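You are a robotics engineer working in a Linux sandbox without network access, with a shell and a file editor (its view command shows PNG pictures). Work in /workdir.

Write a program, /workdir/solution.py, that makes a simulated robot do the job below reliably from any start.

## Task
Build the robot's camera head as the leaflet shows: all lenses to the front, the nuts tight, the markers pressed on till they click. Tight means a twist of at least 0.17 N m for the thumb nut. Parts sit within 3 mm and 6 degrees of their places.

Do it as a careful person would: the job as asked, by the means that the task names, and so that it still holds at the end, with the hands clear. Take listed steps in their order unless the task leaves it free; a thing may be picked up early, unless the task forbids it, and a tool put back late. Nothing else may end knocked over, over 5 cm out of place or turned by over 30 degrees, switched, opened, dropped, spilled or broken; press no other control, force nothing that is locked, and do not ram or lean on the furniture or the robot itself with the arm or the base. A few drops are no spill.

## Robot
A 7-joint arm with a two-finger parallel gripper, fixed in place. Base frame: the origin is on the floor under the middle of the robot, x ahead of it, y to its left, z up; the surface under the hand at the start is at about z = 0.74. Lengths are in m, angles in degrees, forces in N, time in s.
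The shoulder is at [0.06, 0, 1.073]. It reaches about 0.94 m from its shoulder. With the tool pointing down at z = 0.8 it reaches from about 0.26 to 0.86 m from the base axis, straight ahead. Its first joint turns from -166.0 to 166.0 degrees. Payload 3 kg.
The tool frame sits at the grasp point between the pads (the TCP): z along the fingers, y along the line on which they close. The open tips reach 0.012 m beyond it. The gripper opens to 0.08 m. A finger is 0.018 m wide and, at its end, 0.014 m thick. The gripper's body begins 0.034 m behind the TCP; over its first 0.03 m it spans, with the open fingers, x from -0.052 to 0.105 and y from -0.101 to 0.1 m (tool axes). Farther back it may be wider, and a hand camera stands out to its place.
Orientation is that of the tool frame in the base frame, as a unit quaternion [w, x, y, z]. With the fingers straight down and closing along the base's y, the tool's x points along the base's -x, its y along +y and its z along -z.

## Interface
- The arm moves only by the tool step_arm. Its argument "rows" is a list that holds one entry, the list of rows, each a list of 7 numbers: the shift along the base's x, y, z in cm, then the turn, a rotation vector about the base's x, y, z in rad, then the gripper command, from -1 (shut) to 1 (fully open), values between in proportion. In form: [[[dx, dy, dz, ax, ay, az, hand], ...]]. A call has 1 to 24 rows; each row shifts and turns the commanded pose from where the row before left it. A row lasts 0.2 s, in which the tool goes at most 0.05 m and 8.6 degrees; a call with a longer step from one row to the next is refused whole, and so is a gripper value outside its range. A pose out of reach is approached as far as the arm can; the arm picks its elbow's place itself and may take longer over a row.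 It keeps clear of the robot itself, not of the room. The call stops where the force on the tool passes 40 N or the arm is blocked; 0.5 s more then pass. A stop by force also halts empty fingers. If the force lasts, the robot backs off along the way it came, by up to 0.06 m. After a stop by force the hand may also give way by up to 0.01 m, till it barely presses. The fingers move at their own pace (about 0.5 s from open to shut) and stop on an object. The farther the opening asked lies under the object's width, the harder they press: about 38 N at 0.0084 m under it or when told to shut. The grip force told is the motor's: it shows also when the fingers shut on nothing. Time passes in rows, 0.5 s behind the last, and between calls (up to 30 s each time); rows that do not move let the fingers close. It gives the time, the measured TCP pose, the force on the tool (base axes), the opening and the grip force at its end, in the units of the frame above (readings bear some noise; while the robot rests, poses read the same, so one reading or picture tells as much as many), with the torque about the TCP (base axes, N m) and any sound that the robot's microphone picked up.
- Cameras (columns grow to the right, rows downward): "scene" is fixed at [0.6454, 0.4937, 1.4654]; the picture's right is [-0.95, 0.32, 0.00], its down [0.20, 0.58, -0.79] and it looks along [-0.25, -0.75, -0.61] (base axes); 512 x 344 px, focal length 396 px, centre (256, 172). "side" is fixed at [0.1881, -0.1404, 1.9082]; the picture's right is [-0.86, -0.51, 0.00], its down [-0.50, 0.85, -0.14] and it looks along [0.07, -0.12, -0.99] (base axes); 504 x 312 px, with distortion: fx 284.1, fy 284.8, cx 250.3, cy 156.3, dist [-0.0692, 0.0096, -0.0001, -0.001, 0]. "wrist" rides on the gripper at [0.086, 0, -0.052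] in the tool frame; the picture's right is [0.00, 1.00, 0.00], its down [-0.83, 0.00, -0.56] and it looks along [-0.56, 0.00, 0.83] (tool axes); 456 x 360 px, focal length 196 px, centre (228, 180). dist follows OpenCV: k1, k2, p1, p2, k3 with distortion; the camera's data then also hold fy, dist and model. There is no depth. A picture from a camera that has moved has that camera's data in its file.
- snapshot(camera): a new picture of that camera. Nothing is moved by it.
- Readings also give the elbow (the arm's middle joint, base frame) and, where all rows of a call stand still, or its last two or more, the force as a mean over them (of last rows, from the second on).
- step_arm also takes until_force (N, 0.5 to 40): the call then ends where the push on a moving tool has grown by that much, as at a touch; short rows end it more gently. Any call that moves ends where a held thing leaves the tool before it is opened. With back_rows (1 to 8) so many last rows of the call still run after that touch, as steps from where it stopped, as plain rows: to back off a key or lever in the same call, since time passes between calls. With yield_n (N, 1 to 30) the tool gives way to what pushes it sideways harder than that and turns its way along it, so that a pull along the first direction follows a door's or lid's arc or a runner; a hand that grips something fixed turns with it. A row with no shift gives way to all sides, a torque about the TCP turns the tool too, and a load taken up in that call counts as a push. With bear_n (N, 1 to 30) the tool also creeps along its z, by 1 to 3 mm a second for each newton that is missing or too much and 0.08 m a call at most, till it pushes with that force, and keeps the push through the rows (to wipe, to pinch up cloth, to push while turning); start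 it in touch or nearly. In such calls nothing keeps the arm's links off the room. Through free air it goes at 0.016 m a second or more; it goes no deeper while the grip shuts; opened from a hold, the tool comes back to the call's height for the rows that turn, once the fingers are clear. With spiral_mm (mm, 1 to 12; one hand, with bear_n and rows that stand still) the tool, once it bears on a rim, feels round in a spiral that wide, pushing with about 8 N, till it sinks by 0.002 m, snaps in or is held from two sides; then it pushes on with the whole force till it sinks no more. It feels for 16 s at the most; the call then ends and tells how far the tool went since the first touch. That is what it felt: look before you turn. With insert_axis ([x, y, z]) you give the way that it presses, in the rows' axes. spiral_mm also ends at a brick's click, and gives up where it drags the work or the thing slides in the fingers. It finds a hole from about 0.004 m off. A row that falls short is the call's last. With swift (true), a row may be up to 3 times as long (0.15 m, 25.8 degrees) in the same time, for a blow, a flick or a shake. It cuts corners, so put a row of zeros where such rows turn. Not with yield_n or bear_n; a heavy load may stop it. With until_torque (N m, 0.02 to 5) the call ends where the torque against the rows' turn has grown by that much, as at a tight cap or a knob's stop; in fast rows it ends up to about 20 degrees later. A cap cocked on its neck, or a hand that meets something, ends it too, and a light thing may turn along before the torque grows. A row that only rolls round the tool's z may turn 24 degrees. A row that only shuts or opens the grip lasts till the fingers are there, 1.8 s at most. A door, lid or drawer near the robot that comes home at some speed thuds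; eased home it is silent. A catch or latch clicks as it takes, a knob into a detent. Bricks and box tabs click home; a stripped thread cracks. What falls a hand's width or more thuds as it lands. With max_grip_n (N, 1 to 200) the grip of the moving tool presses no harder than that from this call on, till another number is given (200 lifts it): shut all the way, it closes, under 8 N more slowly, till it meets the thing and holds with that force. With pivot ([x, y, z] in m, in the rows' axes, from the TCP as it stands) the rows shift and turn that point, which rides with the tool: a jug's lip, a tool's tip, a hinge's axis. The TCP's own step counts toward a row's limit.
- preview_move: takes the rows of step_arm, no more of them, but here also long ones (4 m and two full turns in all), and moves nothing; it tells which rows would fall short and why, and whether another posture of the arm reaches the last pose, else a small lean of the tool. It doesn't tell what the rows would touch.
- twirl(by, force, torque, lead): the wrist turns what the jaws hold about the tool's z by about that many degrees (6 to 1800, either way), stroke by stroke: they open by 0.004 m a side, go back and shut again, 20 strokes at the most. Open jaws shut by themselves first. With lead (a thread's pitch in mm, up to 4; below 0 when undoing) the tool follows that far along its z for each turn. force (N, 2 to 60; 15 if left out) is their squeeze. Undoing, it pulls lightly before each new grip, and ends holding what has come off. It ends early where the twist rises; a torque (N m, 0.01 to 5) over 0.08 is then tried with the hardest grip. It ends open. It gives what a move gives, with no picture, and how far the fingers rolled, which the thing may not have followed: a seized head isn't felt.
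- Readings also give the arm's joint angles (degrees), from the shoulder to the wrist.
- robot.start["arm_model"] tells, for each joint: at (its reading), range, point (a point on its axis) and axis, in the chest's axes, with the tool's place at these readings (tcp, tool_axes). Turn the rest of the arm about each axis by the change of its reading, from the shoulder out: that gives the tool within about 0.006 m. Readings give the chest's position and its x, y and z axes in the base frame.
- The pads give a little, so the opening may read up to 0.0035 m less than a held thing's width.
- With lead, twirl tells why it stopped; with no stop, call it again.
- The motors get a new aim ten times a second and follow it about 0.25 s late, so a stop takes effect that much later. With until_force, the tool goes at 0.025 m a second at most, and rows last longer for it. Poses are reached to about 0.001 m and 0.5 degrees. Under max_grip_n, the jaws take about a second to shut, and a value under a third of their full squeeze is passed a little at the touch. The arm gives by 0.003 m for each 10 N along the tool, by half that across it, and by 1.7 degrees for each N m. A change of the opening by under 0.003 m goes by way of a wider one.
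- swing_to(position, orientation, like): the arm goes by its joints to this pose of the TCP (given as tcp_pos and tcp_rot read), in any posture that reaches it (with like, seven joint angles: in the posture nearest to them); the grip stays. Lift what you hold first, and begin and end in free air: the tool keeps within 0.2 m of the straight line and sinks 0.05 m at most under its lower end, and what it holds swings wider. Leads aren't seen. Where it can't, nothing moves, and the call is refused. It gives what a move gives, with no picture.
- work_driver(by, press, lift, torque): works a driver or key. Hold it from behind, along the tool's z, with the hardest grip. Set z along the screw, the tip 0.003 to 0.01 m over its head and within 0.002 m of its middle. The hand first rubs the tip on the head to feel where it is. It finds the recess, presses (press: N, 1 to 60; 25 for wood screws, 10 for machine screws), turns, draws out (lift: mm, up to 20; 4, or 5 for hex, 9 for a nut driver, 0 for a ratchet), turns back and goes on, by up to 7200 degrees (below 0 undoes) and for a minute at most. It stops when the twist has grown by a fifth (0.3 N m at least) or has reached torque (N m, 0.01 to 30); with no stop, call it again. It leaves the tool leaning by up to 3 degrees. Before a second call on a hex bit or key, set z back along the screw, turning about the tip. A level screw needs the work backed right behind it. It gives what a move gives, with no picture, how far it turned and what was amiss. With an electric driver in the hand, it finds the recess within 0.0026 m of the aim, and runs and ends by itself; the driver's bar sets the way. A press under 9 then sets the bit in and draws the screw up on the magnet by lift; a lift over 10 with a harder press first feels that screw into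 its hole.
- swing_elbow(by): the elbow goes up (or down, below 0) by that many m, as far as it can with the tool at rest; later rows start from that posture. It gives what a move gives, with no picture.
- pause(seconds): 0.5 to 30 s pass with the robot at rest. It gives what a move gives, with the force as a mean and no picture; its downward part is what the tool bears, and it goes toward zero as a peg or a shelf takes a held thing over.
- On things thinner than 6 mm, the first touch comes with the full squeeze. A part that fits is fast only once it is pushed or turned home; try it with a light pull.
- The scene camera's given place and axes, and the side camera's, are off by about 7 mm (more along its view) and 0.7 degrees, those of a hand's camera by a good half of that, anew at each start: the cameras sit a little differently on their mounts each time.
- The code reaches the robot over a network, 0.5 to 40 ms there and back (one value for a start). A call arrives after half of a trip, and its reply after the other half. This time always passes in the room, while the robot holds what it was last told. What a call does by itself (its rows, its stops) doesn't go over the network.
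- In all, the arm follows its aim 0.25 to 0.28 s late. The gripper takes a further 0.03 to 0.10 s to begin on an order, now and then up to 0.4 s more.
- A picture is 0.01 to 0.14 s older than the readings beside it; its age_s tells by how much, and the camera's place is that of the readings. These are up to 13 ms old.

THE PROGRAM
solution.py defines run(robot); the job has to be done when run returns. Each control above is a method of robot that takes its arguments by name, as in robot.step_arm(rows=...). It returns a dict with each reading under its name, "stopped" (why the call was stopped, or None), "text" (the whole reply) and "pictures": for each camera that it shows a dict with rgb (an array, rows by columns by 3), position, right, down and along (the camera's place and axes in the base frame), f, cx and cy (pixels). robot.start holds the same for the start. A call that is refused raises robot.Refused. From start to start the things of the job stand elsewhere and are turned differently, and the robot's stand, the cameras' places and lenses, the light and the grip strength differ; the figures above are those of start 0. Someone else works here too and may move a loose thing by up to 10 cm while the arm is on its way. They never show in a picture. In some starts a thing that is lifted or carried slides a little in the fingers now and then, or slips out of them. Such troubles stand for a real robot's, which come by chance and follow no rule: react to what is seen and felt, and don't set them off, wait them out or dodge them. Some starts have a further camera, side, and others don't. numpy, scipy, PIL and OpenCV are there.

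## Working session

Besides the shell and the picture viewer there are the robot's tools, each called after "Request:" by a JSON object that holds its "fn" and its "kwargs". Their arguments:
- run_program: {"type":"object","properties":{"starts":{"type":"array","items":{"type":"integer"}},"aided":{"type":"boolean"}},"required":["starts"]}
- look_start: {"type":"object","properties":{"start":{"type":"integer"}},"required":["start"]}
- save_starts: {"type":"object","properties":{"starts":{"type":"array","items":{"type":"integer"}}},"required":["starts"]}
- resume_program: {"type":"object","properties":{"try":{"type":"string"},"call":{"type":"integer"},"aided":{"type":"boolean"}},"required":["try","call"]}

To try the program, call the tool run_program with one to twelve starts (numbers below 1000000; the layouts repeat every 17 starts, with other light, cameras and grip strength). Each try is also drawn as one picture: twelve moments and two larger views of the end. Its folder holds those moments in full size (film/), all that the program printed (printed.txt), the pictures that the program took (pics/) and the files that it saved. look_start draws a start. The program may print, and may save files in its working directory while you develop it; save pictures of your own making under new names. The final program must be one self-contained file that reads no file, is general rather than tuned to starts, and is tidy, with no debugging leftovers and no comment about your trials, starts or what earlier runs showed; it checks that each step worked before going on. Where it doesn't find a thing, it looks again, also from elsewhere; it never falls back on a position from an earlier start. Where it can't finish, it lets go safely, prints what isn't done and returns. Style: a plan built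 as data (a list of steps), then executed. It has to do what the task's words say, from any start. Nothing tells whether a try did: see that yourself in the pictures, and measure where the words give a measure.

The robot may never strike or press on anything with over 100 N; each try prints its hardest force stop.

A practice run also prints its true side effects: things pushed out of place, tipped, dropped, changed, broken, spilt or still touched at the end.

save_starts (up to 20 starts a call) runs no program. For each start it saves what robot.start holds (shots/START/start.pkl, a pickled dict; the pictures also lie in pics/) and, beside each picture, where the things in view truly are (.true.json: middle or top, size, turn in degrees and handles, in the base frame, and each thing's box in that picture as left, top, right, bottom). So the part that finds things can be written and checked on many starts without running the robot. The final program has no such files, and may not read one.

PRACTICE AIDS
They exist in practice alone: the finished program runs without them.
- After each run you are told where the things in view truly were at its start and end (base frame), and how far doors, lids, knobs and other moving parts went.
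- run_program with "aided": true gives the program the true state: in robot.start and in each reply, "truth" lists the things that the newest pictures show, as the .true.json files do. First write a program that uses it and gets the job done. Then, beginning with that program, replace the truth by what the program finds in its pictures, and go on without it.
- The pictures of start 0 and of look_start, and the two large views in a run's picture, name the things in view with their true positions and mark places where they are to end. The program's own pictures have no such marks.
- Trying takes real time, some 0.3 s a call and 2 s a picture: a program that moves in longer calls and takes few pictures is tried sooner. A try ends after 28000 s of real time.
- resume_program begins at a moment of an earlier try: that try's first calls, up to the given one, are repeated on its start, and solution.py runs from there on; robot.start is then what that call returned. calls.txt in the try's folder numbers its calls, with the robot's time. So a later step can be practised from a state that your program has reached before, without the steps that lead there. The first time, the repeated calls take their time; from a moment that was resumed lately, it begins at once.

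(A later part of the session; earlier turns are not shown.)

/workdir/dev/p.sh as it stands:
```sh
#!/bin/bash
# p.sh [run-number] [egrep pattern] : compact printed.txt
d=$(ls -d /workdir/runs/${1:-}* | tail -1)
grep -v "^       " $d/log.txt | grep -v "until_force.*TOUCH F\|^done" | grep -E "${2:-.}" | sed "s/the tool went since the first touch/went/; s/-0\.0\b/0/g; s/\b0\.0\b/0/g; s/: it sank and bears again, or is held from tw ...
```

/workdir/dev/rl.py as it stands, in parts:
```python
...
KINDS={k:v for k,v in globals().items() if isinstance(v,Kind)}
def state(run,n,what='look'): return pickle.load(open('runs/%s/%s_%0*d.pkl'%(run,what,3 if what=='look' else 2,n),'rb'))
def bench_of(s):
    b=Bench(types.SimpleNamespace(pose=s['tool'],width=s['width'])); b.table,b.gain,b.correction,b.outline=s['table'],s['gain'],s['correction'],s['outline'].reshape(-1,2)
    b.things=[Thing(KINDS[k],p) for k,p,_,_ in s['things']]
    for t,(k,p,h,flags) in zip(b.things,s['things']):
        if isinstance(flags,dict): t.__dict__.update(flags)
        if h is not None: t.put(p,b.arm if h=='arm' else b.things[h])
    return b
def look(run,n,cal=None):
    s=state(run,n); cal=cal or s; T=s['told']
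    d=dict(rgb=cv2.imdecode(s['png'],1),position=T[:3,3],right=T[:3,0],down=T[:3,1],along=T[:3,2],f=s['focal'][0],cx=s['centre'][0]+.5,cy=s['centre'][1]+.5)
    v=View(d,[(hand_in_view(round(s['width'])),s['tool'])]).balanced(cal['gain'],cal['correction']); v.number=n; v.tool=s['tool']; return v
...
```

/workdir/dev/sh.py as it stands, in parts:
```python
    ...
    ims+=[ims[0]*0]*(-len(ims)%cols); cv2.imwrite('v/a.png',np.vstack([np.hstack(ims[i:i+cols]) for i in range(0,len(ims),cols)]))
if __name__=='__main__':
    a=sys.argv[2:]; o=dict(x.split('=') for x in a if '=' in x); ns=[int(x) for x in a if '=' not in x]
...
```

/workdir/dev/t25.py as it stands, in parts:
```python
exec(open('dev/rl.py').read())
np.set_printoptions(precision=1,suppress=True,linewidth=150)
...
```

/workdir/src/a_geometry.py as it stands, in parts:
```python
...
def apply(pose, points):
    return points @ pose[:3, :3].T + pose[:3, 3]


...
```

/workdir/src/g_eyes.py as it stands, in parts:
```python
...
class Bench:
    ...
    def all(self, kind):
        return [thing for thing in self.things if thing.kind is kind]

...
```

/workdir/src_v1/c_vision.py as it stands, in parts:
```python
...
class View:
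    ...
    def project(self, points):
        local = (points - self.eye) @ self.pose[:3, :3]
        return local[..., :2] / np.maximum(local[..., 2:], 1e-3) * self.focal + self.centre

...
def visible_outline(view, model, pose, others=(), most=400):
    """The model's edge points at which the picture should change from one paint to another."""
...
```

```bash
cd /workdir; dev/p.sh 023_start14 . 190 | awk '$1>=330 && $1<=505' | grep -v "twirl\|match top plate" | awk '/STEP 18/{f=1} f' | head -75
```

```text
 333 1226.2 STEP 18 back right thumb nut
 333 1226.2 route thumb nut cost 4 0.0s lean 0/0 w 24 to r0
 336 1231.6 match thumb nut [78] q 0.89 e 71 d [0 0 0|0 0 0]
 340 1235.2 match thumb nut [79] q 0.85 e 58 d [0.2 -0.2 0|0 0 0]
 340 1235.2 match thumb nut [79] q 0.86 e 59 d [0 0 0|-0.3 0 0]
 341 1236.6 MISHAP the fingers have shut on nothing
 341 1236.6 PRINT setback at back right thumb nut: the fingers have shut on nothing
 350 1250.9 FIND thumb nut [80, 81, 82] 0.16 0.5s ['q 0.78 e 84 r0 [678.5 33.6 740.2|0 0 0]', 'q 0.60 e 35 r1 [670.2 40.3 752.6|90.0 0 50.9]', 'q 0.49 e 14 r1 [683.0 27.8 752.6|90.0 0 -144.2
 353 1256.5 ways thumb nut [83] 0.1s q 0.85 e 73 r0 [677.9 33.1 740.8|-0.3 1.1 0] d [-0.6 -0.4 0.6|-0.3 1.1 0] | next [(63, 2), (44, 1)]
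 357 1264.1 ways thumb nut [83, 84] 0.3s q 0.86 e 150 r0 [678.4 33.7 740.2|0.2 -0.4 90.0] d [0.5 0.5 -0.6|-0.9 -0.8 90.0] | next [(129, 2), (74, 1)]
 357 1264.1 STEP 18 back right thumb nut
 357 1264.1 route thumb nut cost 4 0.1s lean 0/0 w 24 to r0
 361 1273.4 match thumb nut [85] q 0.90 e 70 d [0.1 -0.2 0|0 0 0]
 365 1276.9 match thumb nut [86] q 0.84 e 58 d [0 0.2 0|0 0 0]
 365 1276.9 match thumb nut [86] q 0.86 e 61 d [0 -0.2 -0.1|-0.7 0.1 0]
 366 1278.3 picked thumb nut w 23.7 local [0.5 -0.3 18.4|179.9 -0.1 89.5] bias [0 0.2 0.1|0.7 -0.1 0]
 369 1281.9 hold [87] 0.0s [0.5 -0.3 18.4|179.9 -0.1 89.5]
 371 1285.2 lower short -0.23 F [0.5, 0.7, 0.5] off [-0.3 -0.7 -0.2|0.1 0 0]
 374 1287.8 match thumb nut [88] q 0.87 e 67 d [-0.1 -0.7 0|0 0 0]
 374 1287.8 PRINT done: back right thumb nut
 374 1287.8 STEP 19 tighten the back right thumb nut
 398 1736.8 PRINT done: tighten the back right thumb nut
 398 1736.8 STEP 20 left short marker
 398 1736.8 route short marker cost 0 0.5s lean 0/0 w 19 to r0
 401 1742.0 match short marker [90] q 0.69 e 73 d [-0.3 0.8 0|0 0 0]
 405 1746.3 match short marker [91] q 0.62 e 90 d [0.3 -0.4 0|0 0 0]
 405 1746.3 match short marker [91] q 0.65 e 87 d [-0.1 -0.2 -0.5|1.0 0.6 0]
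 406 1747.8 picked short marker w 17.3 local [-0.2 -0.3 39.0|-179.9 0 89.7] bias [0.1 0.2 0.5|-1.0 -0.6 0]
 409 1751.1 hold [92] 1.3s [-0.2 -0.3 39.0|-179.9 0 89.7]
 411 1755.4 lower short 8.88 F [0.2, 0.5, 0.7] off [0.7 0.7 8.9|-0.5 -0.1 -0.2]
 412 1755.4 CALL step_arm {'bear_n': 5, 'spiral_mm': 3} | went: [0.0008, 0.001, -0.0007] heard: snap stopped in row 8 SANK F [1.5, 1.5, 0.2] T [-0.04, 0.06, 0.01] z 873.1 w 17.3
 415 1761.2 match short marker [93] q 0.62 e 46 d [-0.1 -0.2 0|0 0 0]
 415 1761.2 PRINT done: left short marker
 415 1761.2 STEP 21 right short marker
 415 1761.2 route short marker cost 0 0.0s lean 0/0 w 19 to r0
 418 1768.5 match short marker [94] q 0.77 e 71 d [-0.2 0.2 0|0 0 0]
 422 1772.5 match short marker [95] q 0.59 e 81 d [0.3 -0.3 0|0 0 0]
 422 1772.5 match short marker [95] q 0.62 e 87 d [-0.2 -0.2 -0.3|0.4 0.7 0]
 423 1773.9 picked short marker w 16.8 local [0.8 -0.3 39.1|-179.8 0 90.0] bias [0.2 0.2 0.3|-0.4 -0.7 0]
 427 1779.3 hold [96] 1.5s [0.8 -0.3 39.1|-179.8 0 90.0]
 429 1783.5 lower short 10.08 F [0.7, 0.5, -0.5] off [-0.1 -1.3 10.1|-0.4 -0.1 -0.3]
 430 1783.5 CALL step_arm {'bear_n': 5, 'spiral_mm': 3} | went: [-0.0038, 0.0018, -0.0096] stopped in row 8 SANK F [0.5, -0.8, 0.7] T [0.01, -0.02, 0] z 873.3 w 16.7
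 431 1789.2 CALL step_arm {'bear_n': 12} | F [-2.0, -1.6, 12.7] T [0, 0.17, -0.02] z 873.0 w 16.7
 432 1791.3 CALL step_arm {'bear_n': 20} | F [-2.4, -0.9, 19.8] T [0, 0.04, -0.02] z 872.3 w 17.0
 433 1793.5 CALL step_arm {'bear_n': 28} | F [-0.1, -0.7, 29.5] T [-0.02, 0, 0] z 871.5 w 16.9
 435 1798.1 MISHAP the hand met something on its way
 435 1798.1 PRINT setback at right short marker: the hand met something on its way
 436 1798.1 CALL step_arm {'until_force': 20} | heard: pop F [-0.1, -0.7, 0.6] T [-0.01, 0.02, 0] z 898.3 w 16.9
 440 1810.6 HOLD CHANGED [97] 0.4s [3.7 0.4 33.4|171.7 0.6 89.9]
 441 1815.2 lower short -0.33 F [0.1, 0.2, 1.1] off [-2.2 -0.3 -0.4|0.1 -0.2 0.2]
 443 1818.2 STEP 21 right short marker
 443 1818.2 route short marker cost 0 0.0s lean 0/0 w 19 to r0
 447 1828.4 match short marker [98] q 0.15 e -31 d [-5.1 -1.2 0|0 0 0]
 447 1828.4 FIND short marker [98] 0.14 0.2s ['q 0.09 e -44 r0 [578.1 120.0 740.2|0 0 0]', 'q 0.08 e -41 r0 [658.6 225.3 744.2|0 0 0]', 'q 0.08 e -41 r0 [639.5 217.9 740.2|0 0 0]']
 447 1828.4 MISHAP the short marker is not where it was
 447 1828.4 PRINT setback at right short marker: the short marker is not where it was
 455 1842.6 FIND short marker [99, 100, 101] 0.16 0.3s ['q 0.10 e -59 r0 [420.0 122.4 740.2|0 0 0]', 'q 0.09 e -83 r0 [726.3 181.3 744.2|0 0 0]', 'q 0.08 e -81 r0 [726.3 201.4 744.2|0 0 0]']
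 461 1855.2 FIND short marker [102, 103, 104] 0.3 1.9s ['q 0.92 e 4 r0 [592.6 430.4 786.2|0 0 0]', 'q 0.65 e 87 r1 [567.7 99.5 747.6|86.5 0.2 152.8]', 'q 0.33 e 1 r1 [446.5 477.6 841.5|86.5 
 464 1861.1 ways short marker [105] 0.6s q 0.00 e -0 r0 [591.1 426.7 786.5|1.3 -2.7 0] d [-1.4 -3.8 0.4|1.3 -2.7 0] | next [(0, 1), (0, 1)]
 468 1867.2 ways short marker [105, 106] 1.2s q 0.12 e 5 r0 [591.9 425.8 785.2|0.2 0.4 90.0] d [0.7 -0.9 -1.3|2.9 1.8 90.0] | next [(0, 1), (0, 1)]
 472 1873.8 ways short marker [105, 106, 107] 1.7s q 0.08 e -35 r1 [588.9 430.9 794.1|88.2 0.3 6.3] d [5.0 3.0 8.9|88.6 0.1 -83.7] | next [(-39, 0), (-47, 2)]
 476 1884.8 ways short marker [105, 106, 107, 108] 4.6s q 0.08 e -41 r1 [586.3 430.2 794.5|90.0 0.4 10.0] d [-2.7 0.4 0.5|1.8 3.8 0.1] | next [(-281, 1), (-289, 1)]
 476 1884.8 MISHAP the short marker can't be made out
 480 1897.6 ways short marker [109] 0.3s q 0.82 e 95 r1 [568.1 99.9 746.9|86.4 0 152.9] d [-0.2 -0.7 0.5|-0.1 0.1 0.2] | next [(-25, 1), (-46, 2)]
 484 1907.2 ways short marker [109, 110] 0.7s q 0.77 e 183 r1 [567.9 99.7 747.1|86.0 0 153.4] d [0.1 0.2 -0.2|-0.5 0.4 0] | next [(-53, 1), (-107, 1)]
 484 1907.2 STEP 21 right short marker
 484 1907.2 DETOUR short marker cost 51 24.2s lean 26/60 w 19 to r0
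 488 1942.2 match short marker [111] q 0.44 e 51 d [-0.2 -0.1 -1.4|0 0 0]
 488 1942.2 FIND short marker [111] 0.14 0.2s ['q 0.43 e 49 r1 [567.2 98.8 747.6|86.5 0.2 153.4]', 'q 0.31 e -9 r1 [525.5 -9.0 747.6|86.5 -0.3 174.8]', 'q 0.11 e -47 r0 [558.1 86.3 740.2|0 0
 492 1945.8 match short marker [112] q 0.08 e -25 d [0.8 0 -0.1|0 -4.8 0]
 492 1945.8 match short marker [112] q 0.13 e -12 d [2.4 -0.8 -12.6|0 -2.0 0]
 492 1945.8 match short marker [112] q 0.12 e -14 d [-0.2 0.4 -0.6|0.3 -0.1 0]
 493 1947.3 picked short marker w 17.2 local [-38.8 2.4 30.8|120.0 1.0 88.3] bias [0.2 -0.4 0.6|-0.3 0.1 0]
 497 1962.2 HOLD CHANGED [113] 0.0s [-31.7 1.6 28.8|116.2 1.4 87.6]
 498 1966.4 lower short -2.63 F [0.7, -0.1, -0.1] off [-0.3 2.4 -2.5|0 0 0.2]
```

```bash
cd /workdir; grep -E "^ 43[0-6] " runs/023_start14/log.txt | cut -c1-250; echo; dev/p.sh 023_start5 . 170 | awk '/STEP 25/{f=1} f' | grep -v "match top" | head -60
```

```text
 430 1783.5   CALL step_arm {'bear_n': 5, 'spiral_mm': 3} | the tool went since the first touch: [-0.0038, 0.0018, -0.0096] stopped in row 8: it sank and bears again, or is held from two sides F [0.5, -0.8, 0.7] T [0.01, -0.02, 0.0] z 873.3 w 16.7
 431 1789.2   CALL step_arm {'bear_n': 12} |  F [-2.0, -1.6, 12.7] T [0.0, 0.17, -0.02] z 873.0 w 16.7
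 432 1791.3   CALL step_arm {'bear_n': 20} |  F [-2.4, -0.9, 19.8] T [0.0, 0.04, -0.02] z 872.3 w 17.0
 433 1793.5   CALL step_arm {'bear_n': 28} |  F [-0.1, -0.7, 29.5] T [-0.02, 0.0, 0.0] z 871.5 w 16.9
 435 1796.9   CALL step_arm {'until_force': 8} | heard: snap stopped in row 1: TOUCH F [5.9, 0.6, -3.7] T [0.0, 0.0, 0.01] z 871.4 w 17.0
 435 1798.1 MISHAP the hand met something on its way
 435 1798.1 PRINT setback at right short marker: the hand met something on its way
 436 1798.1   CALL step_arm {'until_force': 20} | heard: pop F [-0.1, -0.7, 0.6] T [-0.01, 0.02, 0.0] z 898.3 w 16.9

 440 1595.2 STEP 25 left lamp
 444 1608.1 match lamp [99] q 0.73 e 83 d [-0.4 0.1 0|0 0 2.5]
 444 1608.1 ways lamp [99] 0.0s q 0.73 e 83 r0 [498.4 153.5 740.4|0 0 -63.9] d [0 0 0|0 0 0] | next [(45, 0), (38, 0)]
 444 1608.1 route lamp cost 11 3.3s lean 6/6 w 25 to r0
 448 1622.2 match lamp [100] q 0.80 e 73 d [-0.1 0.2 0|0 0 0.6]
 452 1625.8 match lamp [101] q 0.80 e 67 d [0 0.3 0|0 0 -1.2]
 452 1625.8 match lamp [101] q 0.88 e 80 d [-1.4 0 -0.8|0.2 4.4 0.3]
 453 1627.2 picked lamp w 24.5 local [-2.5 -1.6 25.9|179.9 -6.1 1.4] bias [1.3 0 0.9|-0.2 -4.4 -0.2]
 457 1636.0 HOLD CHANGED [102] 0.0s [-2.1 -1.5 26.1|179.9 -1.3 1.2]
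 457 1636.0 MISHAP the lamp has slid too far in the fingers
 457 1636.0 PRINT setback at left lamp: the lamp has slid too far in the fingers
 462 1648.9 hold [103] 0.0s [-2.1 -1.5 26.1|179.9 -1.3 1.2]
 463 1653.0 lower short -0.83 F [-0.3, -0.1, 0.7] off [-2.5 -0.7 -0.6|0 -0.2 0.2]
 465 1655.6 STEP 25 left lamp
 469 1670.1 match lamp [104] q 0.64 e 68 d [-2.2 -1.3 0|0 0 0.6]
 469 1670.1 ways lamp [104] 0.0s q 0.64 e 68 r0 [159.7 506.8 740.4|0 0 78.4] d [0 0 0|0 0 0] | next [(37, 0), (31, 0)]
 469 1670.1 route lamp cost 12 1.0s lean 6/6 w 25 to r0
 473 1682.2 match lamp [105] q 0.80 e 71 d [0 0.3 0|0 0 -0.2]
 477 1685.6 match lamp [106] q 0.83 e 74 d [0.1 -0.2 0|0 0 0.4]
 477 1685.6 match lamp [106] q 0.93 e 87 d [-1.4 -0.1 -0.8|-0.1 3.8 0.2]
 478 1687.0 picked lamp w 24.2 local [-2.5 -1.8 26.9|-179.9 -6.0 -0.7] bias [1.4 0.1 0.9|0.1 -3.8 -0.2]
 482 1695.5 hold [107] 0.1s [-2.5 -1.8 26.9|-179.9 -6.0 -0.7]
 484 1698.6 lower short 2.59 F [0.2, -0.4, 0.2] off [-0.2 -0.1 2.6|-0.1 0.1 0]
 485 1698.6 CALL step_arm {'bear_n': 8, 'spiral_mm': 4} | went: [0.001, 0.0006, 0.0002] stopped in row 8 SANK F [-0.7, 0.1, 0.2] T [0.01, 0.01, 0.01] z 861.6 w 24.2
 486 1705.0 lower short -0.00 F [-0.3, 0.8, 0.6] off [0 0.9 0|-0.1 -0.1 0.3]
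 489 1707.7 match lamp [108] q 0.78 e 46 d [1.3 0.3 0|0 0 0.5]
 489 1707.7 PRINT done: left lamp
 489 1707.7 STEP 26 right lamp
 493 1717.8 match lamp [109] q 0.65 e 82 d [0.3 0.6 0|0 0 1.1]
 493 1717.8 ways lamp [109] 0.0s q 0.66 e 83 r0 [557.7 185.8 740.4|0 0 -11.1] d [0 0 0|0 0 0] | next [(52, 0), (44, 0)]
 493 1717.8 DETOUR lamp cost 18 18.7s lean 0/0 w 22 to r0
 497 1745.8 match lamp [110] q 0.69 e 95 d [0.1 0 0|0 0 -0.1]
 501 1749.2 match lamp [111] q 0.63 e 109 d [0 -1.1 0|0 0 -0.3]
 501 1749.2 match lamp [111] q 0.58 e 65 d [0.1 1.1 0|0 0 0.5]
 501 1749.2 match lamp [111] q 0.72 e 123 d [0 2.6 -0.7|4.6 0 -0.1]
 502 1750.6 picked lamp w 21.4 local [2.1 0 24.8|179.9 0.3 -89.9] bias [0 -2.5 0.9|-4.6 0 0.1]
 506 1762.5 hold [112] 0.0s [2.1 0 24.8|179.9 0.3 -89.9]
 507 1766.3 lower short -0.30 F [-0.4, 0.6, 0.4] off [0.5 -1.8 -0.3|0.1 0 0.1]
 511 1771.2 match lamp [113] q 0.70 e 80 d [1.0 -1.0 0|0 0 0.2]
 511 1771.2 ways lamp [113] 0.1s q 0.70 e 80 r0 [558.6 142.6 740.4|0 0 -103.7] d [0 0 0|0 0 0] | next [(49, 0), (43, 0)]
 511 1771.2 route lamp cost 10 0.5s lean 0/0 w 25 to r0
 515 1782.6 match lamp [114] q 0.78 e 71 d [0 0.5 0|0 0 -0.3]
 519 1786.1 match lamp [115] q 0.82 e 72 d [-0.6 0.3 0|0 0 -1.0]
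 519 1786.1 match lamp [115] q 0.89 e 80 d [-2.0 -0.1 -1.0|0 5.1 0.4]
 520 1787.5 picked lamp w 24.1 local [-0.2 -1.6 26.5|180.0 0 1.2] bias [1.9 0.1 1.2|0.1 -5.1 -0.4]
 524 1794.7 HOLD CHANGED [116] 0.1s [3.0 -1.7 24.4|-179.9 4.7 1.1]
 526 1795.7 HOLD CHANGED [117] 0.1s [4.0 -1.7 23.8|-179.8 10.7 0.9]
 528 1796.7 hold [118] 0.1s [4.0 -1.7 23.8|-179.8 10.7 0.9]
 528 1796.7 FIND top plate [118] 0.14 1.4s ['q 0.04 e -12 r0 [624.6 488.3 828.4|0 0 107.9]', 'q 0.03 e -22 r0 [547.1 298.3 828.4|0 0 -167.6]', 'q 0.02 e -27 r0 [638.2 386
 530 1801.0 lower short 5.05 F [0.4, -0.3, 0.8] off [1.0 0.4 5.1|-0.3 0 0.1]
 531 1801.0 CALL step_arm {'bear_n': 8, 'spiral_mm': 4} | went: [0.0022, -0.0026, -0.0009] stopped in row 8 SANK F [-0.2, 0.2, 1.0] T [-0.03, 0.04, 0.01] z 862.2 w 24.1
 532 1808.8 lower short 3.77 F [1.6, -3.6, 1.0] off [2.3 0.6 3.8|0.4 -0.3 -0.2]
 533 1808.8 CALL step_arm {'bear_n': 8, 'spiral_mm': 4} | went: [0.0011, -0.0026, -0.0003] stopped in row 8 SANK F [-0.1, 1.0, 0] T [-0.01, -0.01, 0.01] z 862.2 w 24.1
 536 1817.2 HOLD CHANGED [119] 0.1s [5.8 -1.6 22.9|-179.8 14.8 1.0]
 538 1818.0 hold [120] 0.1s [5.8 -1.6 22.9|-179.8 14.8 1.0]
 538 1818.0 FIND top plate [120] 0.14 1.6s ['q 0.10 e -15 r0 [618.9 413.2 828.4|0 0 -99.1]', 'q 0.03 e -12 r0 [623.2 459.9 828.4|0 0 106.5]', 'q 0.02 e -14 r0 [392.2 315.
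 540 1822.4 lower short 4.99 F [0.6, -0.8, 0.5] off [-0.4 -0.3 5.0|0.1 0 -0.3]
 541 1822.4 CALL step_arm {'bear_n': 8, 'spiral_mm': 4} | went: [-0.0039, 0.0011, 0.0011] F [3.8, 3.9, 5.9] T [0.08, -0.02, 0.02] z 863.9 w 24.1
 542 1840.6 lower short 5.00 F [2.1, 1.7, 1.6] off [-0.7 -2.0 5.0|0.1 0.3 -0.4]
 543 1840.6 CALL step_arm {'bear_n': 8, 'spiral_mm': 4} | went: [0.0024, -0.002, -0.0002] stopped in row 8 SANK F [0.8, 0.5, 1.7] T [0.07, -0.05, 0] z 862.7 w 24.1
```

```bash
cd /workdir; for s in 12 15; do grep -E "twirl|STEP 1[2-9]|does not get" runs/023_start$s/log.txt | sed -E "s/CALL twirl \{[^}]*\} \|//; s/  */ /g; s/the twist at the wrist rose to the torque asked for/TQ/; s/F \[[^]]*\] //" | cut -c1-200 | awk -v s=$s '(s==12 && /STEP 13/)||(s==15 && /STEP 18/){f=1} f' | head -44; echo; done
```

```text
 232 361.9 STEP 13 tighten the front left thumb nut
 237 367.2 fingers rolled: 540.0 strokes: 4 T [-0.03, 0.04, 0.03] z 853.5 w 37.4
 239 398.7 fingers rolled: 540.0 strokes: 4 T [-0.01, -0.01, -0.01] z 854.6 w 35.3
 241 437.3 fingers rolled: 540.0 strokes: 4 T [-0.01, 0.0, 0.05] z 853.6 w 35.3
 243 475.8 fingers rolled: 540.0 strokes: 4 T [-0.01, -0.01, 0.0] z 853.5 w 35.3
 245 514.2 fingers rolled: 540.0 strokes: 5 T [0.01, 0.01, -0.01] z 855.3 w 35.2
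 247 570.2 fingers rolled: 540.0 strokes: 5 T [0.0, 0.02, -0.01] z 855.3 w 36.6
 249 617.1 fingers rolled: 540.0 strokes: 5 T [-0.01, -0.02, -0.03] z 855.4 w 36.8
 251 664.2 fingers rolled: 540.0 strokes: 5 T [0.01, -0.01, 0.0] z 855.4 w 36.9
 253 710.1 fingers rolled: 540.0 strokes: 6 T [-0.03, -0.02, 0.02] z 854.8 w 37.1
 255 763.8 fingers rolled: 145.0 strokes: 4 stopped: TQ T [0.01, 0.01, 0.01] z 855.2 w 36.8
 257 791.2 fingers rolled: 540.0 strokes: 5 T [0.02, -0.02, 0.01] z 855.2 w 34.8
 259 836.9 fingers rolled: 223.0 strokes: 4 stopped: TQ T [-0.01, -0.01, 0.01] z 855.7 w 34.7
 260 864.4 STEP 14 back left thumb nut
 276 887.8 STEP 15 tighten the back left thumb nut
 280 890.8 fingers rolled: 540.0 strokes: 5 T [-0.02, 0.01, 0.0] z 853.6 w 37.7
 282 930.1 fingers rolled: 540.0 strokes: 5 T [-0.01, 0.01, 0.0] z 854.0 w 37.6
 284 970.0 fingers rolled: 540.0 strokes: 5 T [-0.03, -0.02, 0.05] z 854.1 w 37.6
 286 1009.6 fingers rolled: 540.0 strokes: 5 T [-0.02, 0.03, 0.01] z 853.9 w 37.1
 288 1049.9 fingers rolled: 540.0 strokes: 5 T [0.0, 0.0, 0.0] z 855.2 w 35.0
 290 1093.9 fingers rolled: 540.0 strokes: 5 T [-0.01, -0.01, 0.02] z 855.2 w 36.1
 292 1140.0 fingers rolled: 463.0 strokes: 5 stopped: TQ T [0.0, -0.03, 0.01] z 855.5 w 36.7
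 294 1182.2 fingers rolled: 540.0 strokes: 4 T [0.01, 0.01, 0.0] z 855.6 w 34.6
 296 1221.9 fingers rolled: 540.0 strokes: 4 T [-0.03, 0.01, 0.01] z 855.2 w 34.6
 298 1262.9 fingers rolled: 540.0 strokes: 4 T [0.0, -0.02, 0.01] z 854.7 w 34.8
 300 1306.9 fingers rolled: 540.0 strokes: 4 T [-0.01, 0.02, 0.02] z 855.5 w 35.0
 302 1352.6 fingers rolled: 540.0 strokes: 4 T [-0.02, -0.01, -0.01] z 854.5 w 35.1
 303 1399.7 MISHAP the thumb nut does not get tight
 303 1399.7 PRINT setback at tighten the back left thumb nut: the thumb nut does not get tight
 303 1399.7 STEP 15 tighten the back left thumb nut
 308 1406.0 fingers rolled: 540.0 strokes: 7 T [0.0, 0.04, 0.0] z 855.5 w 37.6
 310 1462.0 fingers rolled: 540.0 strokes: 4 T [0.01, 0.03, -0.05] z 855.2 w 37.6
 312 1500.0 fingers rolled: 394.0 strokes: 7 stopped: TQ T [0.02, 0.0, 0.03] z 855.3 w 37.6
 314 1558.7 fingers rolled: 540.0 strokes: 4 T [0.03, -0.06, 0.03] z 854.6 w 35.0
 316 1593.4 fingers rolled: 540.0 strokes: 4 T [0.01, -0.01, 0.0] z 855.4 w 35.0
 318 1635.7 fingers rolled: 540.0 strokes: 4 T [0.02, -0.01, -0.01] z 855.0 w 35.5
 320 1677.9 fingers rolled: 540.0 strokes: 4 T [0.01, 0.01, 0.01] z 855.1 w 35.5
 322 1722.1 fingers rolled: 446.0 strokes: 5 stopped: TQ T [-0.01, 0.0, 0.0] z 855.3 w 34.4
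 323 1771.9 STEP 16 front right thumb nut
 339 1794.1 STEP 17 tighten the front right thumb nut
 343 1797.0 fingers rolled: 540.0 strokes: 4 T [0.02, -0.03, 0.01] z 852.7 w 35.3
 345 1827.6 fingers rolled: 540.0 strokes: 4 T [0.0, -0.01, 0.01] z 854.3 w 35.1
 347 1866.3 fingers rolled: 540.0 strokes: 4 T [0.01, 0.0, -0.02] z 853.0 w 35.1
 349 1904.7 fingers rolled: 540.0 strokes: 4 T [-0.03, 0.0, 0.02] z 854.8 w 35.1

 657 2115.4 STEP 18 back right thumb nut
 676 2147.1 STEP 19 tighten the back right thumb nut
 681 2152.3 fingers rolled: 540.0 strokes: 5 T [0.03, 0.02, 0.0] z 854.3 w 37.5
 683 2192.5 fingers rolled: 540.0 strokes: 5 T [0.04, 0.0, 0.0] z 854.0 w 37.1
 685 2231.6 fingers rolled: 540.0 strokes: 5 T [-0.02, 0.0, -0.02] z 853.7 w 37.1
 687 2270.9 fingers rolled: 540.0 strokes: 5 T [0.0, 0.02, 0.02] z 853.4 w 35.2
 689 2308.8 fingers rolled: 540.0 strokes: 5 T [0.0, -0.01, 0.01] z 855.4 w 35.6
 691 2353.0 fingers rolled: 540.0 strokes: 6 T [0.02, 0.03, -0.01] z 855.5 w 35.8
 693 2404.6 fingers rolled: 540.0 strokes: 5 T [0.04, 0.03, 0.0] z 855.3 w 36.8
 695 2448.7 fingers rolled: 540.0 strokes: 5 T [0.0, -0.03, 0.02] z 855.4 w 36.0
 697 2493.3 fingers rolled: 540.0 strokes: 5 T [0.01, 0.04, 0.03] z 855.8 w 35.6
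 699 2536.4 fingers rolled: 540.0 strokes: 5 T [0.0, 0.02, 0.0] z 855.6 w 37.1
 701 2579.2 fingers rolled: 540.0 strokes: 5 T [-0.01, 0.01, 0.03] z 855.5 w 36.1
 703 2623.7 fingers rolled: 540.0 strokes: 5 T [0.01, 0.02, 0.03] z 855.7 w 37.2
 704 2668.3 MISHAP the thumb nut does not get tight
 704 2668.3 PRINT setback at tighten the back right thumb nut: the thumb nut does not get tight
 704 2668.3 STEP 19 tighten the back right thumb nut
 708 2671.1 fingers rolled: 540.0 strokes: 5 T [-0.02, 0.01, -0.01] z 855.5 w 37.1
 710 2718.5 fingers rolled: 540.0 strokes: 6 T [0.0, 0.01, -0.01] z 855.9 w 37.2
 712 2771.6 fingers rolled: 540.0 strokes: 6 T [0.01, -0.01, -0.01] z 855.5 w 37.2
 714 2822.4 fingers rolled: 540.0 strokes: 5 T [-0.03, 0.04, 0.0] z 855.9 w 37.5
 716 2867.9 fingers rolled: 540.0 strokes: 5 T [0.02, 0.0, 0.06] z 855.3 w 37.5
 718 2910.9 fingers rolled: 540.0 strokes: 6 T [-0.01, 0.0, -0.07] z 855.5 w 37.5
 720 2960.5 fingers rolled: 540.0 strokes: 5 T [-0.03, -0.02, 0.0] z 855.3 w 37.5
 722 3003.2 fingers rolled: 540.0 strokes: 5 T [0.01, -0.02, 0.01] z 855.4 w 36.8
 724 3048.2 fingers rolled: 540.0 strokes: 5 T [-0.04, -0.01, -0.02] z 855.6 w 37.4
 726 3091.9 fingers rolled: 248.0 strokes: 5 stopped: TQ T [-0.02, 0.0, 0.0] z 855.4 w 37.7
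 728 3128.4 fingers rolled: 540.0 strokes: 4 T [-0.01, 0.01, 0.03] z 855.5 w 35.1
 730 3169.3 fingers rolled: 364.0 strokes: 4 stopped: TQ T [0.0, -0.03, 0.0] z 855.4 w 35.1
```

```bash
cd /workdir; cat > dev/crop.py <<'E'
"""crop.py RUN kindname n[:nxt] ... : enlarged crops round the held (or nearest) thing of that kind, with and without outline"""
import sys
exec(open('dev/rl.py').read())
def crop(run,n,kind,nxt=0,half=60,s=3,pose=None):
    v=look(run,n); st=state(run,n); b=bench_of(state(run,n+nxt))
    t=min(b.all(kind),key=lambda t:(t.host is not b.arm,np.linalg.norm(t.middle-st['tool'][:3,3])))
    P=pose if pose is not None else st['tool']@t.local if t.host is b.arm else t.pose
    c=v.project(apply(P,kind.model.middle)).astype(int); x0,y0=np.clip(c-half,0,v.size-2*half)
    im=cv2.resize(v.rgb.clip(0,255).astype('u1')[y0:y0+2*half,x0:x0+2*half,::-1],None,fx=s,fy=s,interpolation=cv2.INTER_CUBIC); raw=im.copy()
    o=visible_outline(v,kind.model,P,[(x.kind.model,x.pose) for x in b.things if x is not t and not x.lost],most=200)
    for q in v.project(apply(P,o.points)): cv2.circle(im,tuple(np.round((q-[x0,y0]+.5)*s*8-4).astype(int)),6,(255,0,255),-1,shift=3)
    cv2.putText(im,str(n),(5,22),0,.7,(0,0,255),2); return im
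if __name__=='__main__':
    a=sys.argv[3:]; o=dict(x.split('=') for x in a if '=' in x)
    ims=[crop(sys.argv[1],int(x.split(':')[0]),KINDS[sys.argv[2]],int((x+':0').split(':')[1]),int(o.get('half',60)),float(o.get('s',3))) for x in a if '=' not in x]
    cols=int(o.get('cols',4)); ims+=[ims[0]*0]*(-len(ims)%cols if len(ims)>cols else 0)
    cv2.imwrite('v/a.png',np.vstack([np.hstack(ims[i:i+cols]) for i in range(0,len(ims),cols)]))
E
python dev/crop.py 023_start5 LAMP 114:1 115:1 116 118 120 111:1 112 106:1
```

```text
(no output)
```

View /workdir/v/a.png

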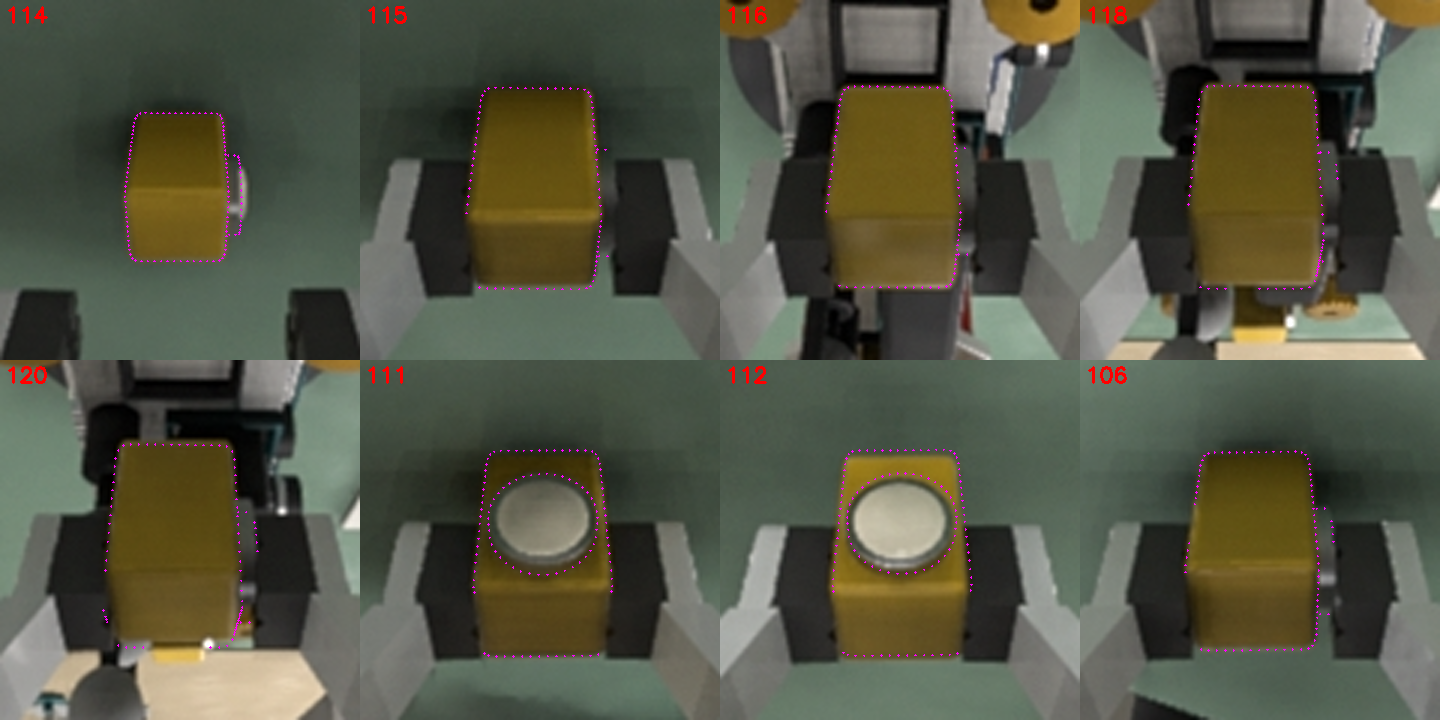

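```bash
cd /workdir; for s in 1 5 6 12 13 14 15; do echo "== $s"; dev/p.sh 023_start$s/ . 150 >/dev/null 2>&1; awk '/STEP 27/{f=1} f&&/ways/' runs/023_start$s/log.txt | head -7 | sed -E 's/  */ /g; s/^ [0-9]+ [0-9.]+ ways //; s/ [0-9.]+s q/ q/; s/r0 \[[^]]*\]//; s/-0\.0\b/0/g' | cut -c1-130; done; grep -n "def fitdims" -A28 dev/lib.py
```

```text
== 1
short marker [113, 114, 115] q 0.71 e 124  d [0.0 0.5 -0.2|-0.2 0.1 0] | next []
short marker [113, 114, 115] q 0.71 e 125  d [0.0 0.2 -0.1|0.0 0.5 0.0] | next []
long marker [113, 114, 115] q 0.71 e 172  d [0.2 0 -0.1|-0.1 -0.1 0.0] | next []
long marker [113, 114, 115] q 0.69 e 145  d [0 0.3 -0.3|-0.1 0.2 0] | next []
depth sensor [113, 114, 115] q 0.66 e 161  d [0.0 1.1 0.1|1.2 0.2 0.0] | next [(137, 0)]
lamp [113, 114, 115] q 0.69 e 104  d [1.2 0.7 -0.4|-0.6 -1.0 -0.4] | next [(83, 0), (81, 0)]
lamp [113, 114, 115] q 0.86 e 133  d [-0.3 -0.7 -0.4|-1.5 0.3 -0.1] | next [(90, 0), (83, 0)]
== 5
short marker [128, 129, 130] q 0.65 e 80  d [0 0.1 -0.9|-0.1 -0.3 0.0] | next []
short marker [128, 129, 130] q 0.70 e 101  d [0.0 -0.2 -0.6|-0.5 0.1 0] | next []
long marker [128, 129, 130] q 0.65 e 120  d [0.3 -0.3 -0.8|0.1 -0.2 0] | next []
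long marker [128, 129, 130] q 0.72 e 147  d [0 -0.2 -0.7|0 0 0.0] | next []
depth sensor [128, 129, 130] q 0.71 e 131  d [0 1.0 -0.3|0.9 0.0 0.0] | next [(69, 0)]
lamp [128, 129, 130] q 0.81 e 145  d [-0.6 -0.1 -0.6|-1.4 1.3 0.1] | next [(94, 0), (87, 0)]
lamp [128, 129, 130] q 0.71 e 108  d [0.5 0.4 -0.7|-0.9 -1.7 -0.6] | next [(75, 0), (67, 0)]
== 6
short marker [149, 150, 151] q 0.65 e 115  d [-0.3 0.0 -0.3|0.2 0.3 0.0] | next []
short marker [149, 150, 151] q 0.64 e 125  d [-0.1 0.1 -0.4|0.2 -0.2 0] | next []
long marker [149, 150, 151] q 0.60 e 138  d [-0.2 0.1 -0.3|0.1 -0.1 0] | next []
long marker [149, 150, 151] q 0.70 e 186  d [-0.3 0 -0.3|0.0 0.0 0.0] | next []
depth sensor [149, 150, 151] q 0.67 e 161  d [0.3 0.7 -0.2|0 0.2 0.0] | next [(110, 0)]
lamp [149, 150, 151] q 0.73 e 147  d [0.2 -0.2 -0.4|-0.4 0.7 1.1] | next [(84, 0), (76, 0)]
lamp [149, 150, 151] q 0.76 e 115  d [0.3 0.2 -0.2|-1.0 0.0 0.2] | next [(78, 0), (65, 0)]
== 12
short marker [142, 143, 144] q 0.71 e 108  d [0.1 0.1 -0.1|-0.1 -0.5 0.0] | next []
short marker [142, 143, 144] q 0.67 e 102  d [-0.2 0.0 -0.1|-0.2 -0.4 0.0] | next []
long marker [142, 143, 144] q 0.68 e 145  d [0 -0.1 0|-0.1 0 0.0] | next []
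long marker [142, 143, 144] q 0.68 e 141  d [-0.1 -0.1 0|-0.1 -0.3 0.0] | next []
depth sensor [142, 143, 144] q 0.74 e 153  d [-0.1 -1.4 -0.2|-5.6 -0.2 -0.1] | next [(150, 0)]
depth sensor [145] q 0.83 e 129  d [-1.7 -1.5 2.9|2.3 2.0 1.6] | next [(113, 0), (113, 2)]
depth sensor [145, 146] q 0.68 e 142  d [1.5 2.7 -1.8|4.9 -1.7 -1.6] | next [(105, 3), (103, 1)]
== 13
short marker [162, 163, 164] q 0.63 e 97  d [0 -0.2 0.0|-0.3 -0.3 0.0] | next []
short marker [162, 163, 164] q 0.62 e 100  d [-0.1 -0.1 0.2|-0.3 -0.1 0.0] | next []
long marker [162, 163, 164] q 0.65 e 142  d [0.0 -0.2 -0.3|-0.3 0 0.0] | next []
long marker [162, 163, 164] q 0.71 e 184  d [0.1 0.0 -0.1|-0.1 -0.3 0.0] | next []
depth sensor [162, 163, 164] q 0.70 e 133  d [0.2 -0.5 -0.2|2.8 -0.2 -179.9] | next [(97, 0)]
depth sensor [165] q 0.79 e 96  d [-3.8 -3.7 3.9|4.7 -0.9 -179.8] | next [(95, 1), (95, 1)]
depth sensor [165, 166] q 0.78 e 140  d [-0.8 0.4 -2.4|7.6 3.2 -2.6] | next [(139, 2), (106, 1)]
== 14
short marker [148, 149, 150] q 0.70 e 118  d [0.2 0.0 0.1|0.2 -0.2 0] | next []
short marker [148, 149, 150] q 0.67 e 111  d [0.0 -0.2 -0.1|-0.1 -0.1 0.0] | next []
long marker [148, 149, 150] q 0.69 e 173  d [0.4 0.0 0.0|0.1 -0.3 0] | next []
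long marker [148, 149, 150] q 0.74 e 176  d [0.2 0.0 -0.2|0.1 -0.1 0] | next []
depth sensor [148, 149, 150] q 0.72 e 159  d [0.2 -1.1 0.1|-2.9 0.1 0.0] | next [(145, 0)]
lamp [148, 149, 150] q 0.78 e 148  d [1.1 -0.1 -0.1|-1.4 -2.0 -0.8] | next [(103, 0), (81, 0)]
lamp [148, 149, 150] q 0.69 e 112  d [-0.2 -0.1 -0.1|-2.1 0.8 0.1] | next [(66, 0), (64, 0)]
== 15
1092 4044.0 ways short marker [249, 250, 251] q 0.71 e 104  d [0.2 0 -0.8|-0.1 -0.4 0.0] | next []
1092 4044.0 ways short marker [249, 250, 251] q 0.71 e 106  d [-0.3 -0.7 -0.7|-0.9 0.1 0] | next []
1092 4044.0 ways long marker [249, 250, 251] q 0.73 e 153  d [0.1 -0.4 -0.8|-0.1 -0.2 0.0] | next []
1092 4044.0 ways long marker [249, 250, 251] q 0.66 e 126  d [0.5 -0.1 -0.8|0.2 -0.4 0] | next []
1092 4044.0 ways depth sensor [249, 250, 251] q 0.75 e 146  d [0 0.2 -0.7|1.2 0.2 -0.2] | next [(128, 0)]
1092 4044.0 ways lamp [249, 250, 251] q 0.77 e 133  d [0.6 0.6 -0.6|-0.1 -1.8 0] | next [(90, 0), (88, 0)]
1092 4044.0 ways lamp [249, 250, 251] q 0.67 e 104  d [-1.2 0.5 -1.0|-1.3 1.1 1.0] | next [(71, 0), (70, 0)]
25:def fitdims(make,params,pose,views,free=FLAT,mount=None,iters=4,span=2,others=()):
26-    """make(**params)->solids ; fits numeric params + pose (+mount)"""
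27-    names=list(params); p=dict(params)
28-    for it in range(iters):
29-        m=Model(make(**p)); f=fit(m,pose,views,free,spans=(span,1.5),mount=mount,others=others,most=1500); pose=f.pose
30-        S0=make(**p); J=[];r=[];W=[]
31-        dS=[make(**{**p,n:p[n]+.01}) for n in names]
32-        for v in views:
33-            o=visible_outline(v,m,pose,others,1500)
34-            if not len(o.points): continue
35-            e,c=find_edges(v,o,pose,span if it<iters-2 else 1.2)
36-            from scipy.spatial import cKDTree
37-            sid=m.edges[cKDTree(m.edges[:,:3]).query(o.points)[1],13].astype(int)
38-            def res(X,P=pose): return ((v.project(apply(P,X))-e)*o.normals).sum(1)
39-            r0=res(o.points); cols=[]
40-            for S in dS:
41-                X=o.points.copy()
42-                for k in np.unique(sid):
43-                    A=np.c_[S0[k].points,np.ones(len(S0[k].points))]; D=np.linalg.lstsq(A,S[k].points-S0[k].points,rcond=None)[0]
44-                    X[sid==k]+=np.c_[X[sid==k],np.ones((sid==k).sum())]@D
45-                cols.append((res(X)-r0)/.01)
46-            for i in np.flatnonzero(free):
47-                t=np.zeros(6);t[i]=1e-5; cols.append((res(o.points,pose@twist(t))-r0)/1e-2)
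48-            if mount is not None:
49-                for i in range(6):
50-                    t=np.zeros(6);t[i]=1e-5; P0=v.pose; v.pose=P0@twist(t); cols.append((res(o.points)-r0)/1e-2); v.pose=P0
51-            J.append(np.array(cols).T); r.append(r0); W.append(o.weights*c)
52-        J=np.vstack(J);r=np.concatenate(r);W=np.concatenate(W);d=np.zeros(J.shape[1])
53-        for k in range(5):
```

```bash
cd /workdir; python dev/crop.py 023_start13 SENSOR 162 163 164 166 half=90 s=2.2; grep -h "ways depth sensor" runs/023_*/log.txt | awk '{print}' | sed -E 's/  */ /g; s/ways depth sensor//; s/ [0-9.]+s q/ q/; s/\[[-0-9. ]*\|[-0-9. ]*\] d//; s/-0\.0\b/0/g' | grep " r0 " | cut -c1-110 | head -30
```

```text
 431 1682.8  [95] q 0.91 e 192 r0  [0.0 0.0 0.0|0.0 0.0 0.0] | next [(152, 0)]
 517 1871.3  [113, 114, 115] q 0.66 e 161 r0  [0.0 1.1 0.1|1.2 0.2 0.0] | next [(137, 0)]
 474 2564.8  [100] q 0.93 e 237 r0  [0.0 0 0.0|0.0 0.0 0.0] | next [(195, 0)]
 576 2792.3  [121] q 0.97 e 194 r0  [-2.4 -1.1 -0.3|-1.1 0.3 -2.4] | next [(194, 2), (163, 1)]
 582 2806.5  [121, 122] q 0.95 e 368 r0  [0 0.5 0.6|-0.2 -0.4 0.2] | next [(368, 2), (320, 1)]
 588 2821.5  [121, 122, 123] q 0.93 e 570 r0  [0 0.2 -0.1|1.3 0.2 -0.2] | next [(529, 2), (477, 0)]
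 682 3024.1  [142, 143, 144] q 0.74 e 153 r0  [-0.1 -1.4 -0.2|-5.6 -0.2 -0.1] | next [(150, 0)]
 684 3032.5  [145] q 0.83 e 129 r0  [-1.7 -1.5 2.9|2.3 2.0 1.6] | next [(113, 0), (113, 2)]
 688 3043.2  [145, 146] q 0.68 e 142 r0  [1.5 2.7 -1.8|4.9 -1.7 -1.6] | next [(105, 3), (103, 1)]
 692 3082.1  [147] q 0.83 e 138 r0  [-1.4 -2.7 2.3|-5.4 1.6 1.3] | next [(112, 0), (107, 2)]
 696 3091.9  [147, 148] q 0.76 e 164 r0  [1.6 2.8 -2.1|4.6 -1.6 -1.5] | next [(109, 3), (99, 3)]
 700 3130.9  [149] q 0.83 e 131 r0  [-1.2 -2.1 2.0|-4.1 1.9 1.5] | next [(127, 1), (127, 1)]
 707 3148.7  [149, 150, 151] q 0.68 e 192 r0  [-0.4 -15.0 14.6|89.3 -0.9 -178.9] | next [(140, 0), (139, 2)]
 720 3207.8  [152, 153, 154] q 0.77 e 233 r0  [-0.3 -15.0 15.1|90.4 -0.3 -179.6] | next [(168, 0), (161, 2)]
 598 2078.8  [136] q 0.91 e 245 r0  [0.0 0.0 0.0|0.0 0.0 0] | next [(201, 0)]
 725 2352.9  [162, 163, 164] q 0.70 e 133 r0  [0.2 -0.5 -0.2|2.8 -0.2 -179.9] | next [(97, 0)]
 729 2361.0  [165] q 0.79 e 96 r0  [-3.8 -3.7 3.9|4.7 -0.9 -179.8] | next [(95, 1), (95, 1)]
 732 2367.1  [165, 166] q 0.78 e 140 r0  [-0.8 0.4 -2.4|7.6 3.2 -2.6] | next [(139, 2), (106, 1)]
 734 2374.4  [165, 166, 167] q 0.88 e 311 r0  [-2.1 -3.3 -0.7|-8.4 -2.2 2.4] | next [(255, 0), (242, 2)]
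 741 2423.8  [168, 169, 170] q 0.84 e 254 r0  [-1.1 0 26.6|179.9 0.2 179.8] | next [(214, 0), (198, 2)]
 744 2459.1  [171] q 0.80 e 94 r0  [0.3 1.5 2.4|-0.1 -2.1 1.5] | next [(92, 2), (84, 2)]
 746 2464.1  [171, 172] q 0.92 e 160 r0  [-1.1 -1.7 -2.6|0.3 3.1 -2.2] | next [(159, 2), (147, 1)]
 748 2472.8  [171, 172, 173] q 0.85 e 305 r0  [0.5 0.7 0.8|0.1 -1.0 0.8] | next [(226, 0), (214, 2)]
 755 2522.4  [174, 175, 176] q 0.81 e 257 r0  [-0.5 0.2 26.8|-178.6 -0.7 -179.6] | next [(199, 0), (193, 1)]
 758 2557.7  [177] q 0.74 e 79 r0  [0.4 1.4 1.6|-0.1 -1.8 1.2] | next [(74, 2), (73, 2)]
 763 2569.7  [177, 178, 179] q 0.85 e 290 r0  [-0.6 0.4 26.6|-178.3 -0.1 -180.0] | next [(228, 0), (223, 1)]
 766 2604.9  [180] q 0.77 e 88 r0  [0.2 0.9 1.8|-0.7 -1.6 0.9] | next [(88, 2), (78, 1)]
 768 2608.9  [180, 181] q 0.90 e 160 r0  [-0.9 -0.6 -1.9|2.1 2.0 -1.5] | next [(158, 2), (144, 1)]
 770 2615.5  [180, 181, 182] q 0.86 e 294 r0  [0.6 -0.2 0.3|-1.2 -0.6 0.5] | next [(230, 0), (217, 2)]
 564 2084.2  [128] q 0.91 e 257 r0  [0.0 0 0.0|0.0 0.0 0] | next [(209, 0)]
```

View /workdir/v/a.png

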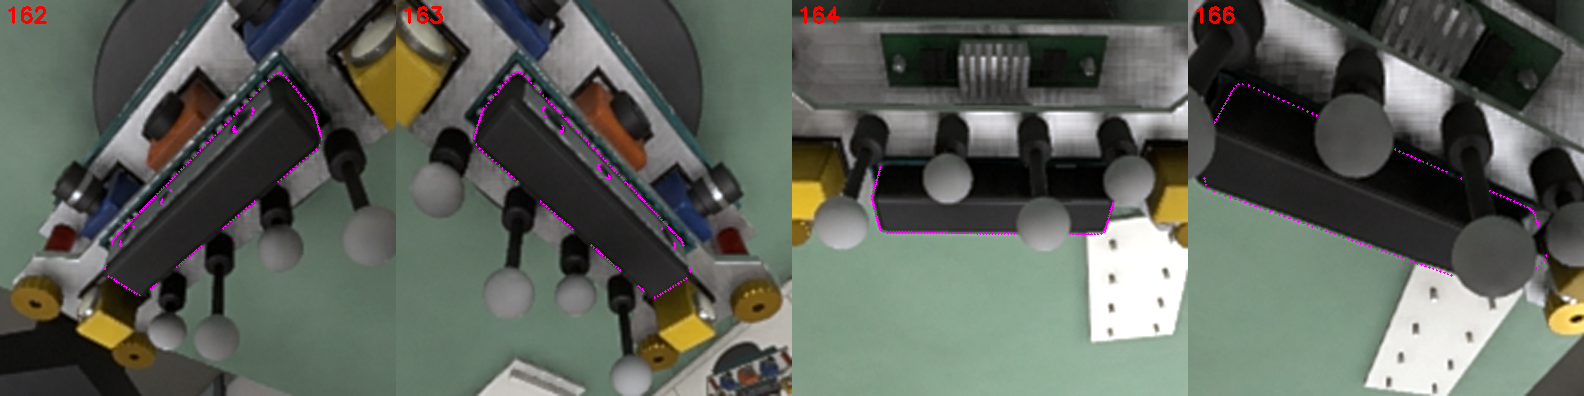

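```bash
cd /workdir; python dev/crop.py 023_start9 LONG_MARKER 93:1 94 95 half=75 s=2.6; cp v/a.png v/b.png;  python dev/crop.py 023_start15 LONG_MARKER 181:1 182 184 half=75 s=2.6; python -c "
import cv2,numpy as np
cv2.imwrite('v/a.png',np.vstack([cv2.imread('v/b.png'),cv2.imread('v/a.png')]))"; dev/p.sh 023_start15 . 150 | awk '$1>=770 && $1<=800'
```

```text
 770 3267.6 match long marker [180] q 0.48 e 27 d [0.6 0.6 0|0 0 0]
 770 3267.6 FIND long marker [180] 0.14 0.3s ['q 0.49 e 31 r0 [341.0 243.8 748.4|0 0 0]', 'q 0.22 e -25 r0 [340.8 248.6 748.4|0 0 0]', 'q 0.04 e -101 
 774 3271.6 match long marker [181] q 0.33 e 12 d [0 -0.1 0|0 0 0]
 774 3271.6 match long marker [181] q 0.34 e 14 d [0 -2.6 1.0|-3.7 0 0]
 775 3273.1 picked long marker w 16.7 local [0.8 0.1 65.1|-179.9 0.1 89.8] bias [0 2.7 -0.8|3.7 0 0]
 779 3279.0 HOLD CHANGED [182] 1.1s [1.9 0.1 67.3|-175.6 0 89.8]
 781 3281.0 hold [183] 1.4s [1.9 0.1 67.3|-175.6 0 89.8]
 781 3281.0 match top plate [183] q 0.85 e 285 d [-0.2 0.3 0|0 0 0]
 783 3285.4 lower short 7.99 F [0.3, -0.5, 0.6] off [-1.4 -0.4 8.0|-0.1 -0.1 0.1]
 784 3285.4 CALL step_arm {'bear_n': 5, 'spiral_mm': 3} | went: [0.0023, -0.0016, -0.0018] F [-0.5, 1.5, 6.0] T [0.11, 0.01, -0.01] z 907.7 w 16.8
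 787 3305.1 HOLD CHANGED [184] 1.6s [7.0 -1.9 64.7|-170.4 -1.9 89.7]
 789 3307.4 hold [185] 1.6s [7.0 -1.9 64.7|-170.4 -1.9 89.7]
 789 3307.4 match top plate [185] q 0.84 e 276 d [-0.1 -0.2 0|0 0 -0.1]
 791 3311.9 lower short 8.51 F [0.4, 0.3, 0.2] off [-0.6 -0.2 8.5|0 0 0.1]
 792 3311.9 CALL step_arm {'bear_n': 5, 'spiral_mm': 3} | went: [-0.0013, -0.0003, -0.0099] heard: snap stopped in row 8 SANK F [0.7, 0.8, 0.1] T [-0.
 795 3319.2 match top plate [186] q 0.82 e 275 d [0.2 0.2 0|0 0 0.1]
 795 3319.2 match long marker [186] q 0.79 e 103 d [0.1 0.4 0|0 0 0]
 795 3319.2 PRINT done: left long marker
 795 3319.2 STEP 23 right long marker
 795 3319.2 route long marker cost 0 0.0s lean 0/0 w 19 to r0
 799 3327.4 match long marker [187] q 0.78 e 88 d [0.4 0.9 0|0 0 0]
```

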